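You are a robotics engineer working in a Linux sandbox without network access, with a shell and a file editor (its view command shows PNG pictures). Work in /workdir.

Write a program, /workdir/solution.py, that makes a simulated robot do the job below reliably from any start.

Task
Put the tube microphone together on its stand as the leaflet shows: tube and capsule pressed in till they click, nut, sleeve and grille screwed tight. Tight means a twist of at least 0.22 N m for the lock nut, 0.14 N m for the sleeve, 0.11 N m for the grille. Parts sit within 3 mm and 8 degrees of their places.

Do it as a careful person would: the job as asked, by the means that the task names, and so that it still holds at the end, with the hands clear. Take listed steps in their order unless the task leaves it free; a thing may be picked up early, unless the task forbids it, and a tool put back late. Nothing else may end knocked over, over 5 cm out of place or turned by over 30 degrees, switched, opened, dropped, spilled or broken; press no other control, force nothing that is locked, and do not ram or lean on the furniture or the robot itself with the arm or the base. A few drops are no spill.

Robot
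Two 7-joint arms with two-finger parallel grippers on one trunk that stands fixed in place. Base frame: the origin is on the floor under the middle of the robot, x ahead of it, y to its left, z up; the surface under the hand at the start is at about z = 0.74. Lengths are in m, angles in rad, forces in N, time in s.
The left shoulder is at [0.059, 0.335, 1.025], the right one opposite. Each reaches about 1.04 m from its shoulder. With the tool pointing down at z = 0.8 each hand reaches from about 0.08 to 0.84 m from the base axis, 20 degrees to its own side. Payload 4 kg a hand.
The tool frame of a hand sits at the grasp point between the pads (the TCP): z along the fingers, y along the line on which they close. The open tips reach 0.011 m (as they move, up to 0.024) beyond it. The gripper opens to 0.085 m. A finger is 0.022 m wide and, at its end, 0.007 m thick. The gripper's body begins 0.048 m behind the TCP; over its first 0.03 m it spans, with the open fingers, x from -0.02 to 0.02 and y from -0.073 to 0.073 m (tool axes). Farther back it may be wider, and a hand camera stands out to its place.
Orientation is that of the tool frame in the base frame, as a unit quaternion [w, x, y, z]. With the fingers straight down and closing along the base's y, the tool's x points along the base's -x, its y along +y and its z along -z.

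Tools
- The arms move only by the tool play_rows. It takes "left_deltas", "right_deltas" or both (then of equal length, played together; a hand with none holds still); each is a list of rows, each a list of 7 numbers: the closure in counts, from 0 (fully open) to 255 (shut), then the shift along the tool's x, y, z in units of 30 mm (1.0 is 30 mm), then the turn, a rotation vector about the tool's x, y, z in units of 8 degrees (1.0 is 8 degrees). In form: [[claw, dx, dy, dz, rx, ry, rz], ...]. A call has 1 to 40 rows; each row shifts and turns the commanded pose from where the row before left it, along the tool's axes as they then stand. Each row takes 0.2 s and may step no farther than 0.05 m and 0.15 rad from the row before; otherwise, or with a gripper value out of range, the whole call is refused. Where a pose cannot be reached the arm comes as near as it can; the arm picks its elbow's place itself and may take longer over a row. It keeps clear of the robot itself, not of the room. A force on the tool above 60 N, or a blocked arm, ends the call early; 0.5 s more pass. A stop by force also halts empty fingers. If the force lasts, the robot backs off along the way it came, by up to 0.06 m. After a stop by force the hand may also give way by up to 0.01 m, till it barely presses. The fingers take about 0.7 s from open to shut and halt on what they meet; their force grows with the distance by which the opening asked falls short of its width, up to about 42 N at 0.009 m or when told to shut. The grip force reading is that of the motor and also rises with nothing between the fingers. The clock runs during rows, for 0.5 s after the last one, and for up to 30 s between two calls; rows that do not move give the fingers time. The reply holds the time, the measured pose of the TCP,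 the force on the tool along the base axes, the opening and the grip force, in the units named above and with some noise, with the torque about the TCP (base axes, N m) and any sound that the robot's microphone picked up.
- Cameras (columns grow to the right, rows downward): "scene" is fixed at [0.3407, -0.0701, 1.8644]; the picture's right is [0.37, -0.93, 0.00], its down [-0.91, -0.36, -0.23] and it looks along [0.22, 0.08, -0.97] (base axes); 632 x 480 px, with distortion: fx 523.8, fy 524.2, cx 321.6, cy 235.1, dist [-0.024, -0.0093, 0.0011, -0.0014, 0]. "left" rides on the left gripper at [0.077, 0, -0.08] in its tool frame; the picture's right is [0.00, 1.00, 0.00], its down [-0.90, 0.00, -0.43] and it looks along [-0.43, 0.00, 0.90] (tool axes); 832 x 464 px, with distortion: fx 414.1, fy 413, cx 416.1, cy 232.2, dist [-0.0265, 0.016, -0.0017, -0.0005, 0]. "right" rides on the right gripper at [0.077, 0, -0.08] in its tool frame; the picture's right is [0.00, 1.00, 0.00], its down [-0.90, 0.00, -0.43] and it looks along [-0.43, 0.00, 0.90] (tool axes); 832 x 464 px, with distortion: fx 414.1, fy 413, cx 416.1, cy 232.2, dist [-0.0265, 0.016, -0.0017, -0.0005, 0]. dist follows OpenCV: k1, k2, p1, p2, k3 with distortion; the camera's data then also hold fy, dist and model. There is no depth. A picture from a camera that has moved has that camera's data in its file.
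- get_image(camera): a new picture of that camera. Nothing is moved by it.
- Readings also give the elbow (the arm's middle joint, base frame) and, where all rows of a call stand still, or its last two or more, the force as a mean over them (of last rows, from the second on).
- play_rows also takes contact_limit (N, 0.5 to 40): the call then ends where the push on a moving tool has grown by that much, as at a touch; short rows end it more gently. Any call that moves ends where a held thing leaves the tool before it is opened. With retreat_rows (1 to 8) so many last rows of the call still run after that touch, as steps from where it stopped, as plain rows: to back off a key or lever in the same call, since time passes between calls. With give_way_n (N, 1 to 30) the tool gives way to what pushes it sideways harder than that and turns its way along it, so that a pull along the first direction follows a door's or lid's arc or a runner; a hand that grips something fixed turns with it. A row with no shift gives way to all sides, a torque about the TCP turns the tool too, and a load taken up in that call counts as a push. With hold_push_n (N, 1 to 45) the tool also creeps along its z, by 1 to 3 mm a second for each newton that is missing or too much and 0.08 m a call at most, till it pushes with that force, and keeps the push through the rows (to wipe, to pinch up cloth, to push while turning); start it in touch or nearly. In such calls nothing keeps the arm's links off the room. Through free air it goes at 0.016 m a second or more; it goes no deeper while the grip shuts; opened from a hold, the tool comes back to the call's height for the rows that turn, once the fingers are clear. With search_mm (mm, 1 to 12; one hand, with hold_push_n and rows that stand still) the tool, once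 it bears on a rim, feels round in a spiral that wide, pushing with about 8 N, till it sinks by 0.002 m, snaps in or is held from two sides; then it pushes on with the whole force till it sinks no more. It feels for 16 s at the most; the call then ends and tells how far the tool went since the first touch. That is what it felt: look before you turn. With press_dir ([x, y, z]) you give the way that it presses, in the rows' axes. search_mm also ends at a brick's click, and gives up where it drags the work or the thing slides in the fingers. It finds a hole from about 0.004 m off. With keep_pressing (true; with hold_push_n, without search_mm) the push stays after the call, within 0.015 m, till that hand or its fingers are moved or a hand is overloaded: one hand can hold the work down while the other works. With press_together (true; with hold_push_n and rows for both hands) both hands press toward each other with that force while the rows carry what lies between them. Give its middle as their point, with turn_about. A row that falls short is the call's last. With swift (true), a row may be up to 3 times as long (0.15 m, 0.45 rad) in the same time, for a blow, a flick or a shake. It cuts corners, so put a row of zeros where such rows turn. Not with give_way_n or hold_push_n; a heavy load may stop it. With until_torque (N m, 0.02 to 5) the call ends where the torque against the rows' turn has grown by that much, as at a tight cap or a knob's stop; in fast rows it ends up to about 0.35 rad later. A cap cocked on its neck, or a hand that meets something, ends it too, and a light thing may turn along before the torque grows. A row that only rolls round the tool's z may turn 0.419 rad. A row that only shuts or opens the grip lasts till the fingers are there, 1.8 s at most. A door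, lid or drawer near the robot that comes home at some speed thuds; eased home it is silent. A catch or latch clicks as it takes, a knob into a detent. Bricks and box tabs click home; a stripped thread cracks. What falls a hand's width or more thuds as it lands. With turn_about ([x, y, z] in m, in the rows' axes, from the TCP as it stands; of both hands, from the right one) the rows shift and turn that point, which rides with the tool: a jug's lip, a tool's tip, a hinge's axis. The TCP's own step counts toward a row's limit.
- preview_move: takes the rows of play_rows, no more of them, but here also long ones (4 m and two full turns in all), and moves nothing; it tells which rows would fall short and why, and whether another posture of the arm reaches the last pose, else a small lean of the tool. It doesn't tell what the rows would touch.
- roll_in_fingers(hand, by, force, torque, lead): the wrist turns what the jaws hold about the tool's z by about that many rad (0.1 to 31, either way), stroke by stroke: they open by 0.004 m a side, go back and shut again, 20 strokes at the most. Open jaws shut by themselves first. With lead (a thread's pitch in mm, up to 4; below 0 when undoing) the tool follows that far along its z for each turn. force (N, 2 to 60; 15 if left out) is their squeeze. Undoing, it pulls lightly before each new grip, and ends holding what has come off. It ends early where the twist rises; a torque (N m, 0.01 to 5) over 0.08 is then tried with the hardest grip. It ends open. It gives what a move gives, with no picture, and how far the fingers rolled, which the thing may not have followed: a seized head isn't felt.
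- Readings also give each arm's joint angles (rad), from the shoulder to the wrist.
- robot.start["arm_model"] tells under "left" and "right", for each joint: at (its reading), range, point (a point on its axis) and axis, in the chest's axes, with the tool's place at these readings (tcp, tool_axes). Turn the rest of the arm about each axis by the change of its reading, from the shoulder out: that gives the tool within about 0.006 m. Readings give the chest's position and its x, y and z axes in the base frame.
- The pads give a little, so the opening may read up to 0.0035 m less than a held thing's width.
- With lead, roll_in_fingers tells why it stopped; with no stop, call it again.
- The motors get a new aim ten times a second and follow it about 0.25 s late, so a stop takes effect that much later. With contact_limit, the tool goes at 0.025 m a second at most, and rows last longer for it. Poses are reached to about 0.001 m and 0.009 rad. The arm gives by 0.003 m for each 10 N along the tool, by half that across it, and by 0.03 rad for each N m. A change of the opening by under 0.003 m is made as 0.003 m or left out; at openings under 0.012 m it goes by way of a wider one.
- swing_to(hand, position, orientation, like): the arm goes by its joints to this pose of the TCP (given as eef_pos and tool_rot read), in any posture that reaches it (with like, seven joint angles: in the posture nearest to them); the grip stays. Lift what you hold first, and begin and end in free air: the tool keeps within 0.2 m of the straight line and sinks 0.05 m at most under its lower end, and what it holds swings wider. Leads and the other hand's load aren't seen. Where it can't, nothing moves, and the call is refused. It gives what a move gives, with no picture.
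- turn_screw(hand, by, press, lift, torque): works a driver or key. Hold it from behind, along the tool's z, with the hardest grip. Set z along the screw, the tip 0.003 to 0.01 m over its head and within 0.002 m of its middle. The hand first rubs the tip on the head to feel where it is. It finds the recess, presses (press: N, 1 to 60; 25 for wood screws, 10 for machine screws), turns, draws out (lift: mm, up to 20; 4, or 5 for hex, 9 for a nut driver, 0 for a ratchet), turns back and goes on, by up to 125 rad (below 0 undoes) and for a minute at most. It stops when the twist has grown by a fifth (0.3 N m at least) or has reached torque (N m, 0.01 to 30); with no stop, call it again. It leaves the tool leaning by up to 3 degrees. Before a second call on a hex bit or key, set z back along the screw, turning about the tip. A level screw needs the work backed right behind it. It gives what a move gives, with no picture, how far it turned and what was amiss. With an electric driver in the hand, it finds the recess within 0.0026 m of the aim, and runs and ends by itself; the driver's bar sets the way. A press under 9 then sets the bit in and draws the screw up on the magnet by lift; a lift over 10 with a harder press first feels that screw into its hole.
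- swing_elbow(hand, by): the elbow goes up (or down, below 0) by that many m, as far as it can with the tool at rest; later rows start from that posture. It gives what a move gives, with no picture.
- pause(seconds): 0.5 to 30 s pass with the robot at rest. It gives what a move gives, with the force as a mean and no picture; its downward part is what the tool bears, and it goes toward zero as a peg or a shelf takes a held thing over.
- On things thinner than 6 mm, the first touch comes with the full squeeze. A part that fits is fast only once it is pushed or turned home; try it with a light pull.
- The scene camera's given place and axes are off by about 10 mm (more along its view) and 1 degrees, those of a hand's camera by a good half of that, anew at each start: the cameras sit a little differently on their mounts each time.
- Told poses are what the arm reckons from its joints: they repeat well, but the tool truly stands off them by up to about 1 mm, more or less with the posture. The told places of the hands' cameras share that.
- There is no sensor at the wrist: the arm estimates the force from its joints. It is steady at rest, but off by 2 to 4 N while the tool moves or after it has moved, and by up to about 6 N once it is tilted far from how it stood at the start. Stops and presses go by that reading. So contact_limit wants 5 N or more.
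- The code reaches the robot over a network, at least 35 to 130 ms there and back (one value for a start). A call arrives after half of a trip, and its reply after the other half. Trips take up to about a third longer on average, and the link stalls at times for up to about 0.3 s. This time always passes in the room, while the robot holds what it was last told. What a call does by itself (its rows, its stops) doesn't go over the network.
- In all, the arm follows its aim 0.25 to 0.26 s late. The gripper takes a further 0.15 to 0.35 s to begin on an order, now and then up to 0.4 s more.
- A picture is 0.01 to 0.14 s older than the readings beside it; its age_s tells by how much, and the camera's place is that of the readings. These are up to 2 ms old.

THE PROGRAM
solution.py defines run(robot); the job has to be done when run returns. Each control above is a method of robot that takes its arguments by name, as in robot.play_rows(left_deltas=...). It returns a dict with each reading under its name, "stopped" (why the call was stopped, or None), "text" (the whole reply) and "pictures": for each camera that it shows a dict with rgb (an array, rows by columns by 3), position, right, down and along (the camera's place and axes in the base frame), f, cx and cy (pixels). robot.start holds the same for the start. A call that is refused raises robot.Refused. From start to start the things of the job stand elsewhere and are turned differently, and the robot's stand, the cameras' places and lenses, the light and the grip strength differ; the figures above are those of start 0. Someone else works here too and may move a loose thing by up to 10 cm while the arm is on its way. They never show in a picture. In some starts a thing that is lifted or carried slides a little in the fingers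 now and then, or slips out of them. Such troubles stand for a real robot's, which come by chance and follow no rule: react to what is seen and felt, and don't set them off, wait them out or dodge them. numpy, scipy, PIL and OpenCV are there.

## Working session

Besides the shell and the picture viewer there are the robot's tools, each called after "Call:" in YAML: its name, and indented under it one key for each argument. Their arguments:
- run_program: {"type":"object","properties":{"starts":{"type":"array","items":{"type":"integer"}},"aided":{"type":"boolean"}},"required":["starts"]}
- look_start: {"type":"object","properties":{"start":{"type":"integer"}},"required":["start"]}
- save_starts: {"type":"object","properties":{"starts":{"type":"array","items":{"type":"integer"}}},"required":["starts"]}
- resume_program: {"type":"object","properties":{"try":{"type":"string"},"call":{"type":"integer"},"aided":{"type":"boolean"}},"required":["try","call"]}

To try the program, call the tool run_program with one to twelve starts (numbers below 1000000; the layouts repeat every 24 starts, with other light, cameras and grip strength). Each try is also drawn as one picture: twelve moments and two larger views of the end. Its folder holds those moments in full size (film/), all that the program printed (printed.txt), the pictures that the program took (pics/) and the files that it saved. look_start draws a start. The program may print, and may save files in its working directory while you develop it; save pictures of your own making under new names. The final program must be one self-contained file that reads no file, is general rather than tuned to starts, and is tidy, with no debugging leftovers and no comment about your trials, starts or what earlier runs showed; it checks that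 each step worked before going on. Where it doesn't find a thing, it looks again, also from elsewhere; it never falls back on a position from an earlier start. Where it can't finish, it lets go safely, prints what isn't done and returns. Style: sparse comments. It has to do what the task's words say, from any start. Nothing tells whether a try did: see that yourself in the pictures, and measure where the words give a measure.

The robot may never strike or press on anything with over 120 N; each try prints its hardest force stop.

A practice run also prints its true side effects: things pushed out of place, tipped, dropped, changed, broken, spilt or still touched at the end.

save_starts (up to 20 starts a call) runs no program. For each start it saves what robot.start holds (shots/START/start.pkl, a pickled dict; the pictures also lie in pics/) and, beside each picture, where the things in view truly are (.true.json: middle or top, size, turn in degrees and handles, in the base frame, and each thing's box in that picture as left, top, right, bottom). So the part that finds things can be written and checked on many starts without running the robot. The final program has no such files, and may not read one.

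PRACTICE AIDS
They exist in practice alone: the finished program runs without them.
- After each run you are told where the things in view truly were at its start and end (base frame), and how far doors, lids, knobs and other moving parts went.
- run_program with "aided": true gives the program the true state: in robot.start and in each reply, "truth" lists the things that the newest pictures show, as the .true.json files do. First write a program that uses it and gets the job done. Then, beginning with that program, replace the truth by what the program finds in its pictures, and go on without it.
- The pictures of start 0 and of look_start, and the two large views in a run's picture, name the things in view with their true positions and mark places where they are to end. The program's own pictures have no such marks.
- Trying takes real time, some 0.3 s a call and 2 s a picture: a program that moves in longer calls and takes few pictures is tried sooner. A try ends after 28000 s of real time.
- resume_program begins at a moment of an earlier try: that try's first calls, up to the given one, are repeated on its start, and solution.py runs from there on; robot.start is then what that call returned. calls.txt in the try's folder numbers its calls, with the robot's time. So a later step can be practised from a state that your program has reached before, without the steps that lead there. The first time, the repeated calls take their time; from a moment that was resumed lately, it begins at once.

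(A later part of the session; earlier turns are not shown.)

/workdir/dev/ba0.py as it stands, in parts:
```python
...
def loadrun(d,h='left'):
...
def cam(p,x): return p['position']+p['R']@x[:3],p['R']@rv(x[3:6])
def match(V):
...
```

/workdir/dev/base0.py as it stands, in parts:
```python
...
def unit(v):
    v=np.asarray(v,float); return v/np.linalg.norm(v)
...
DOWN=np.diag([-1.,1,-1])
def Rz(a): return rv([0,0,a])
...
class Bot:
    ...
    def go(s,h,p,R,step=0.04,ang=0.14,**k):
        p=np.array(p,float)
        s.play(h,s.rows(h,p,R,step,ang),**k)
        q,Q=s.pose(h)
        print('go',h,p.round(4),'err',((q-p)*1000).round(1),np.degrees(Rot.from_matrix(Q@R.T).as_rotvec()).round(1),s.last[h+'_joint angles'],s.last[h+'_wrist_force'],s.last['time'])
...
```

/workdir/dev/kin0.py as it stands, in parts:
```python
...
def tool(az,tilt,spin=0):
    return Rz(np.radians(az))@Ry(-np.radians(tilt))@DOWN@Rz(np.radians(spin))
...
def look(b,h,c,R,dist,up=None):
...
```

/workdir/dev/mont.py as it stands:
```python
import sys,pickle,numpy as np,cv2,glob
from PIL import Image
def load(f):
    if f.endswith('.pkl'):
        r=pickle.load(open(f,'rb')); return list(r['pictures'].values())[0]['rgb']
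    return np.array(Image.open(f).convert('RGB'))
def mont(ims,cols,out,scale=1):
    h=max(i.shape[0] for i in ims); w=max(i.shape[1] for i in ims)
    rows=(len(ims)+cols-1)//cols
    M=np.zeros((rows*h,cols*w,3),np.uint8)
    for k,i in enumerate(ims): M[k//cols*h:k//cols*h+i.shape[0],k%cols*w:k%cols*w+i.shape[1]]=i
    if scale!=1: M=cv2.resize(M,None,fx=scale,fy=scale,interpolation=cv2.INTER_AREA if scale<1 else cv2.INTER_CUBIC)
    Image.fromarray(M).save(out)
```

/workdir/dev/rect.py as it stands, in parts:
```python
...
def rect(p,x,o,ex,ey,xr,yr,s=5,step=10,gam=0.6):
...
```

View /workdir/pics/a.png

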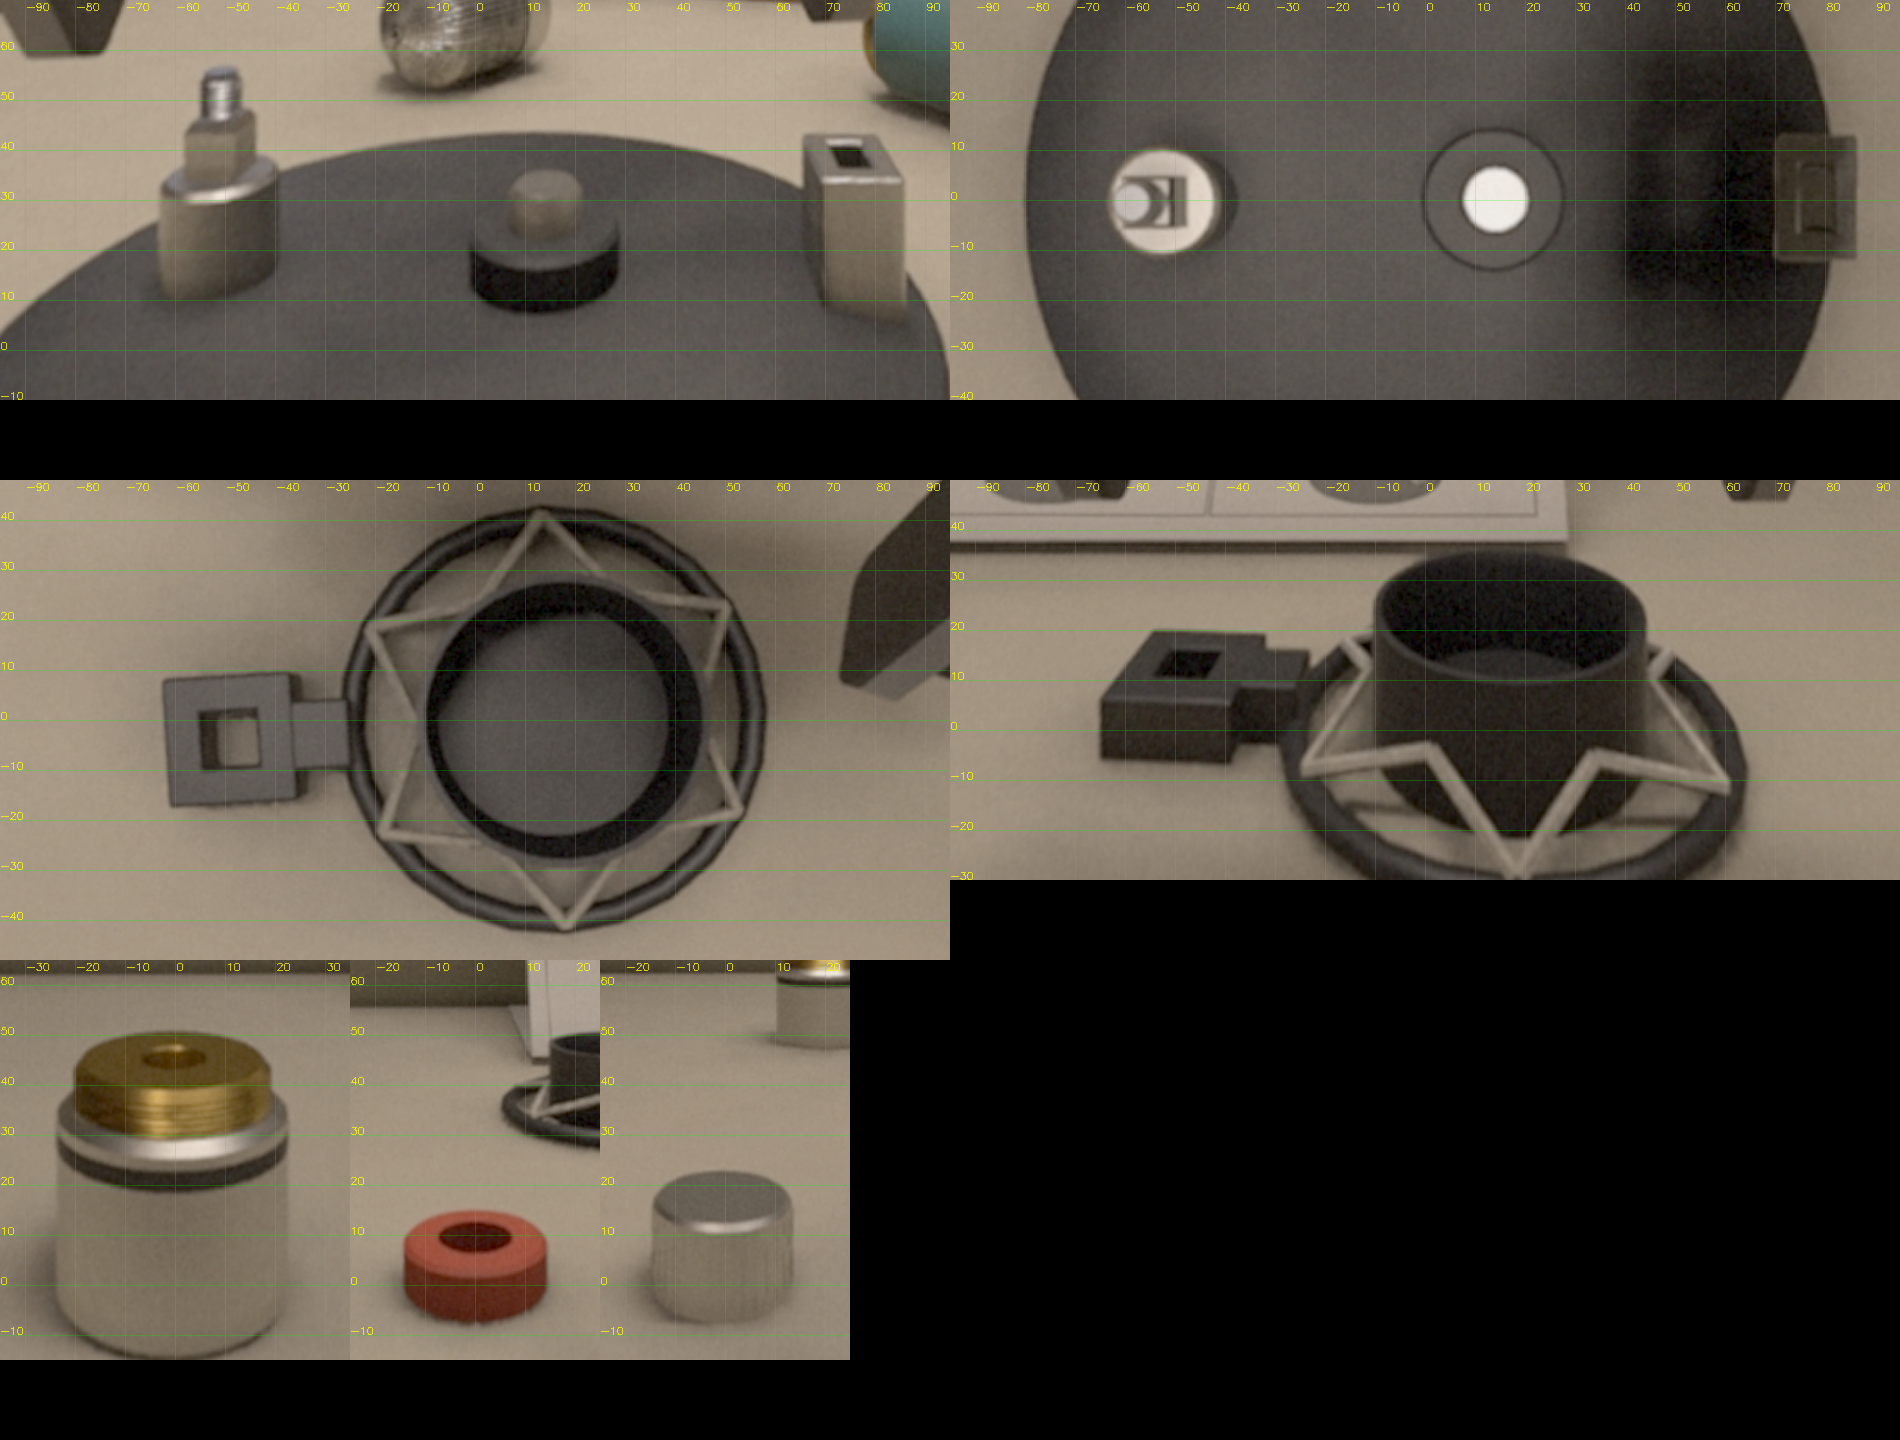

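```bash
cd /workdir; cat dev/base0.py dev/kin0.py > solution.py; cat >> solution.py <<'E'
def run(robot):
    b=Bot(robot)
    b.go('left',[0.3,0.5,1.1],DOWN)
    h='right'
    for az,tilt,spin,d in [(0,35,0,.3),(20,35,0,.3),(30,35,60,.3),(0,25,-60,.3),(30,15,0,.35),(20,50,180,.3)]:
        look(b,h,[0.89,0.05,0.85],tool(az,tilt,spin),d,1.02)
    for az,tilt,spin,d in [(0,0,0,.2),(30,25,180,.2),(40,35,0,.2),(90,30,0,.2),(0,0,90,.2)]:
        look(b,h,[0.68,0.024,0.765],tool(az,tilt,spin),d,0.95)
    for az,tilt,spin,d in [(0,25,180,.16),(90,25,180,.16),(0,35,0,.16),(60,35,0,.16)]:
        look(b,h,[0.53,-0.177,0.75],tool(az,tilt,spin),d,0.9)
    for az,tilt,spin,d in [(20,25,180,.18),(11,35,0,.18),(95,35,0,.18)]:
        look(b,h,[0.524,0.059,0.763],tool(az,tilt,spin),d,0.9)
    for az,tilt,spin,d in [(0,25,180,.2),(0,0,-54,.18),(36,30,0,.18),(-40,30,0,.18)]:
        look(b,h,[0.694,-0.308,0.763],tool(az,tilt,spin),d,0.92)
    for c,az,tilt,spin,d in [([0.66,-0.163,0.764],0,0,0,.22),([0.763,-0.168,0.77],0,30,0,.2),([0.763,-0.168,0.77],50,30,0,.2),([0.763,-0.168,0.87],0,45,0,.27),([0.763,-0.168,0.87],60,40,0,.27),([0.763,-0.168,0.87],30,15,0,.3)]:
        look(b,h,c,tool(az,tilt,spin),d,0.95)
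E
```

```text
(no output)
```

Call:
run_program:
  starts: [0]

```text
start 0: the program ran to its end; ended at 212 s after 115 calls; force stops 0; side effects: none; picture: runs/006_start0/film.png
truly, at the start (base frame, m): stand base middle [0.68, 0.024, 0.768], turned 169.0 degrees; rubber ring middle [0.588, 0.286, 0.745], turned -42.0 degrees; shock mount middle [0.708, 0.333, 0.751], turned -118.0 degrees; microphone body middle [0.872, 0.446, 0.763], turned 77.0 degrees; pop filter middle [0.763, -0.168, 0.851], turned -94.0 degrees; lock nut middle [0.572, 0.17, 0.749], turned 61.0 degrees; vacuum tube middle [0.52, -0.154, 0.75], turned 16.0 degrees; sleeve middle [0.694, -0.308, 0.763], turned 126.0 degrees; capsule middle [0.541, -0.2, 0.752], turned -109.0 degrees; grille middle [0.524, 0.059, 0.763], turned 101.0 degrees
truly, at the end (base frame, m): stand base middle [0.68, 0.024, 0.768], turned 169.0 degrees; rubber ring middle [0.588, 0.286, 0.745], turned -42.0 degrees; shock mount middle [0.708, 0.333, 0.751], turned -118.0 degrees; microphone body middle [0.872, 0.446, 0.763], turned 77.0 degrees; pop filter middle [0.763, -0.168, 0.851], turned -94.0 degrees; lock nut middle [0.572, 0.17, 0.749], turned 61.0 degrees; vacuum tube middle [0.52, -0.154, 0.75], turned 16.0 degrees; sleeve middle [0.694, -0.308, 0.763], turned 126.0 degrees; capsule middle [0.541, -0.2, 0.752], turned -109.0 degrees; grille middle [0.524, 0.059, 0.763], turned 101.0 degrees; parts holder middle [0.694, -0.163, 0.752], turned -94.0 degrees
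0.4 -0.1] [0. 0. 0.] [-0.244, 0.588, -0.072, 1.628, -0.59, 0.635, -1.892] [0.1, 0.7, -1.9] 157.3
swing right [ 0.662 -0.281  0.92 ] err [ 0.4  0.5 -0.2] [ 0.1 -0.1  0.3] dq [ 0.01 -0.01  0.02  0.   -0.01  0.01  0.01] [ 0.06  0.67 -0.4   1.54 -2.22 -0.91 -1.61] 164.2 None
go right [ 0.662  -0.2811  0.834 ] err [-1.2  0.2 -0.2] [-0.   0.1 -0.4] [0.129, 0.784, -0.274, 1.618, -2.101, -0.747, -1.794] [1.7, -2.1, -0.2] 165.6
go right [ 0.6611 -0.2813  0.95  ] err [ 0.7 -0.1 -0.9] [0. 0. 0.] [0.063, 0.627, -0.386, 1.496, -2.281, -0.963, -1.536] [0.4, -1.2, -2.0] 168.7
swing right [ 0.642 -0.163  0.95 ] err [ 0.2  0.1 -0.6] [ 0.  -0.1 -0.1] dq [-0.    0.   -0.02  0.    0.01 -0.   -0.01] [ 0.02  0.87 -0.65  0.97 -2.65 -1.43 -0.55] 172.4 None
go right [ 0.642  -0.163   0.8825] err [ 0.3 -0.3  0.8] [ 0.  -0.1 -0.1] [-0.002, 0.929, -0.654, 1.089, -2.606, -1.279, -0.599] [-0.1, 0.8, -2.7] 174.2
go right [ 0.6423 -0.1633  0.95  ] err [0.3 0.6 0. ] [ 0.1 -0.   0.1] [0.01, 0.876, -0.681, 0.97, -2.632, -1.438, -0.562] [0.8, 0.6, -2.2] 176.3
swing right [ 0.705 -0.168  0.95 ] err [0.3 0.4 0.4] [-0.3  0.2 -0.2] dq [-0.01  0.01 -0.03 -0.01  0.03 -0.02 -0.02] [ 0.13  0.64 -0.32  1.46 -2.53 -0.65 -0.75] 179.5 None
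go right [ 0.7047 -0.168   0.8523] err [-0.   0.1 -0.3] [ 0.4 -0.   0.1] [0.185, 0.761, -0.213, 1.571, -2.363, -0.414, -0.96] [-0.9, 0.0, -1.9] 180.8
go right [ 0.7049 -0.1682  0.95  ] err [-0.9  1.1  0.6] [ 0.1 -0.   0.1] [0.108, 0.637, -0.347, 1.461, -2.517, -0.649, -0.763] [1.0, -1.0, -2.1] 183.2
swing right [ 0.726 -0.213  0.95 ] err [ 0.3 -0.3 -0.3] [ 0.2  0.1 -0.1] dq [-0.    0.01 -0.01 -0.    0.01 -0.   -0.01] [-0.45  0.93 -1.    1.23 -2.62 -0.88  0.48] 187.5 None
go right [ 0.7255 -0.2126  0.8523] err [0.2 0.4 1.5] [-0.2  0.1 -0.1] [-0.443, 1.049, -0.939, 1.342, -2.508, -0.686, 0.435] [0.8, 0.4, 0.6] 188.7
go right [ 0.7257 -0.2124  0.95  ] err [-0.1 -0.4 -0.6] [0. 0. 0.] [-0.456, 0.946, -1.037, 1.23, -2.569, -0.895, 0.45] [-0.6, -0.6, -2.3] 191.8
swing right [ 0.619 -0.168  0.958] err [-0.3 -0.2 -0.2] [ 0.2 -0.   0.2] dq [ 0.02 -0.01  0.04  0.01  0.01  0.03 -0.01] [-0.12  0.54 -0.78  1.98 -1.45 -0.68 -1.86] 199.3 None
swing right [ 0.695 -0.285  0.97 ] err [-0.3  0.2 -1. ] [0.2 0.1 0.2] dq [ 0.01  0.    0.02 -0.   -0.02  0.01  0.01] [-0.37  0.71 -0.25  1.33 -0.62  0.96 -1.57] 206.1 None
swing right [ 0.676 -0.218  1.041] err [-0.1 -0.3 -0.5] [ 0.2 -0.1  0.3] dq [ 0.02 -0.    0.03  0.   -0.03 -0.    0.02] [ 0.15  0.6   0.05  1.07 -0.14  1.23 -2.7 ] 211.3 None
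```

```bash
cd /workdir; grep -E 'REFUSED|no ik|STOP' runs/006_start0/printed.txt; python3 -c "
exec(open('dev/rect.py').read())
V=loadrun('runs/006_start0','right'); M=match(V); x=np.zeros(6)
for s in (8,3,1,0.5): x=least_squares(epi,x,args=(V,M),loss='cauchy',f_scale=s,x_scale=1e-3).x
print(x*1000,len(V)); np.save('runs/006_start0/he.npy',x)
g=lambda i:(255*(i/255.)**0.6).astype(np.uint8)
mont([cv2.putText(g(p['rgb'])[40:400,216:616].copy(),str(i),(5,20),0,0.7,(255,255,0),2) for i,p in enumerate(V) if i>5],6,'pics/a.png',0.8)
"
```

```text
no ik right [0.78565476 0.00455099 1.02      ]
no ik right [ 0.77520905 -0.01627459  1.05853439]
no ik right [0.67068 0.024   0.95   ]
no ik right [0.68    0.03332 0.95   ]
[ 0.28835026  0.31684571 -7.43566564 10.89719847 -5.18475459  6.42902078] 24
```

View /workdir/pics/a.png

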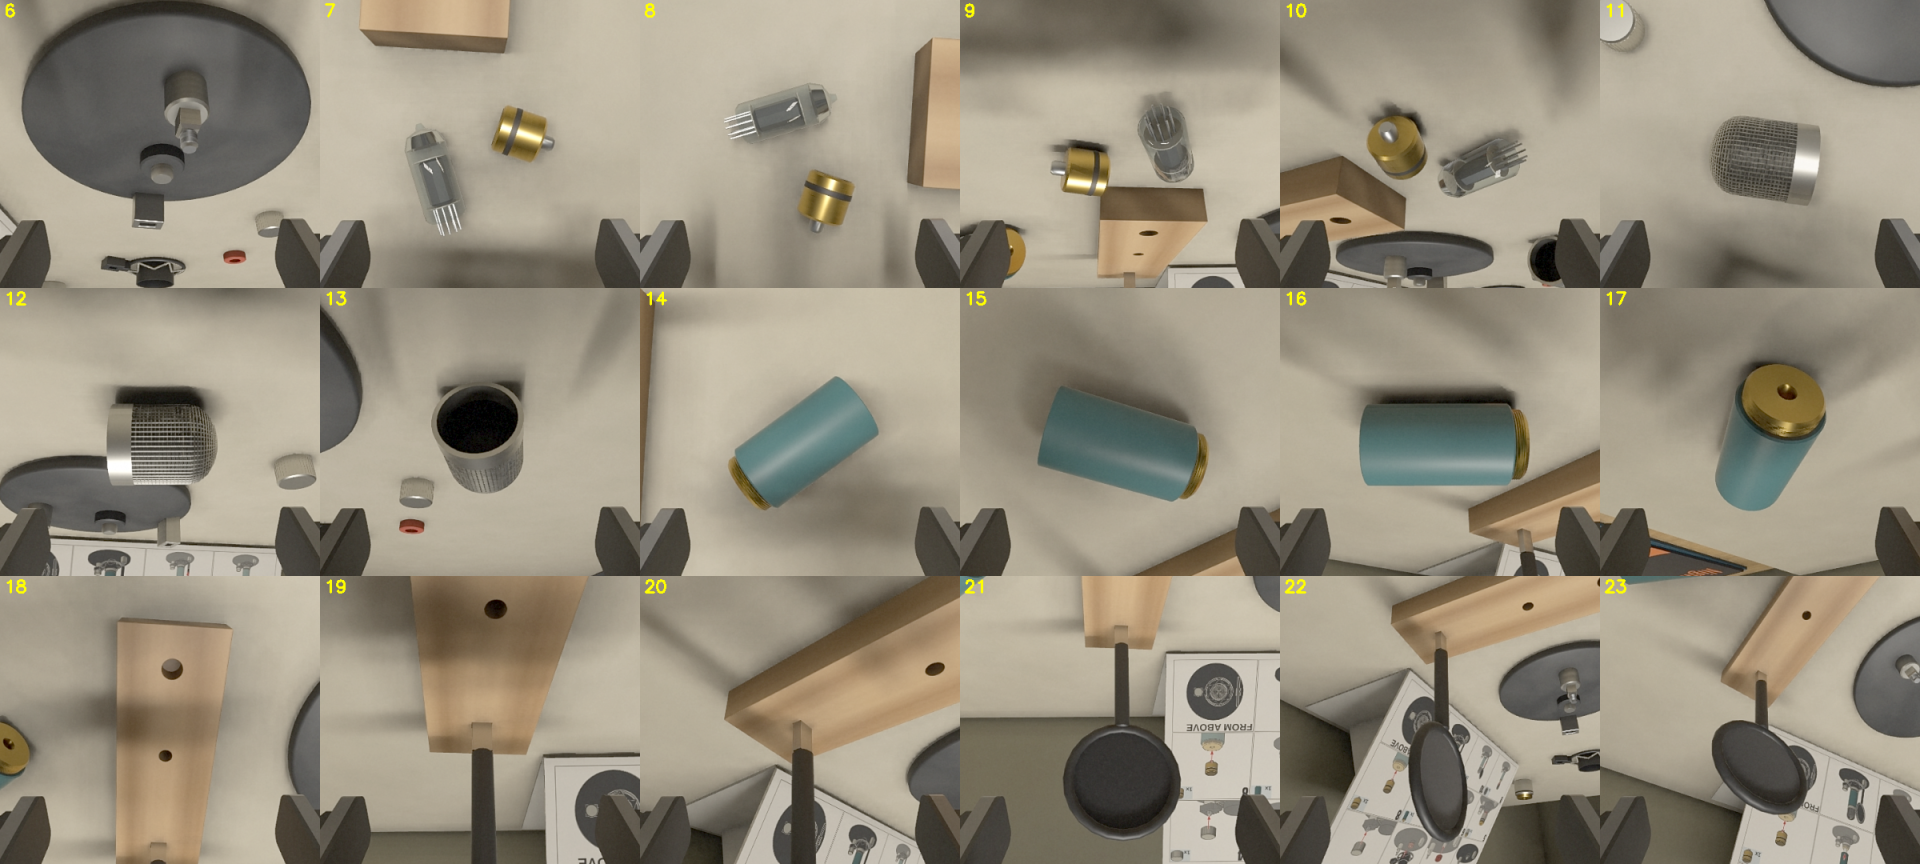

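```bash
cd /workdir; python3 -c "
exec(open('dev/rect.py').read())
V=loadrun('runs/006_start0','right'); x=np.load('runs/006_start0/he.npy')
def ly(i,c,yaw,xr,yr,s):
    a=Rz(np.radians(yaw))[:,0]; c=np.array(c); d=cam(V[i],x)[0]-c; e=unit(np.cross(d,a))
    return rect(V[i],x,c,a,e,xr,yr,s)
a=np.hstack([ly(8,[0.52,-0.154,0.7505],16,(-35,35),(-22,22),7),ly(7,[0.541,-0.2,0.752],71,(-22,22),(-22,22),7)])
b=np.hstack([ly(11,[0.524,0.059,0.763],101,(-35,35),(-30,30),5),ly(16,[0.694,-0.308,0.763],126,(-50,50),(-30,30),5)])
e=Rz(np.radians(-94))[:,0]; n=Rz(np.radians(-4))[:,0]
c=rect(V[21],x,[0.763,-0.168,0.74],[0,0,1],-e,(10,225),(-52,52),4)
d=np.vstack([rect(V[19],x,[0.763,-0.168,0.74],[0,0,1],-e,(10,115),(-12,12),8),rect(V[18],x,[0.694,-0.163,0.764],n,-e,(-110,100),(-38,38),4)])
mont([a,b,c,d],2,'pics/a.png')
"
```

```text
(no output)
```

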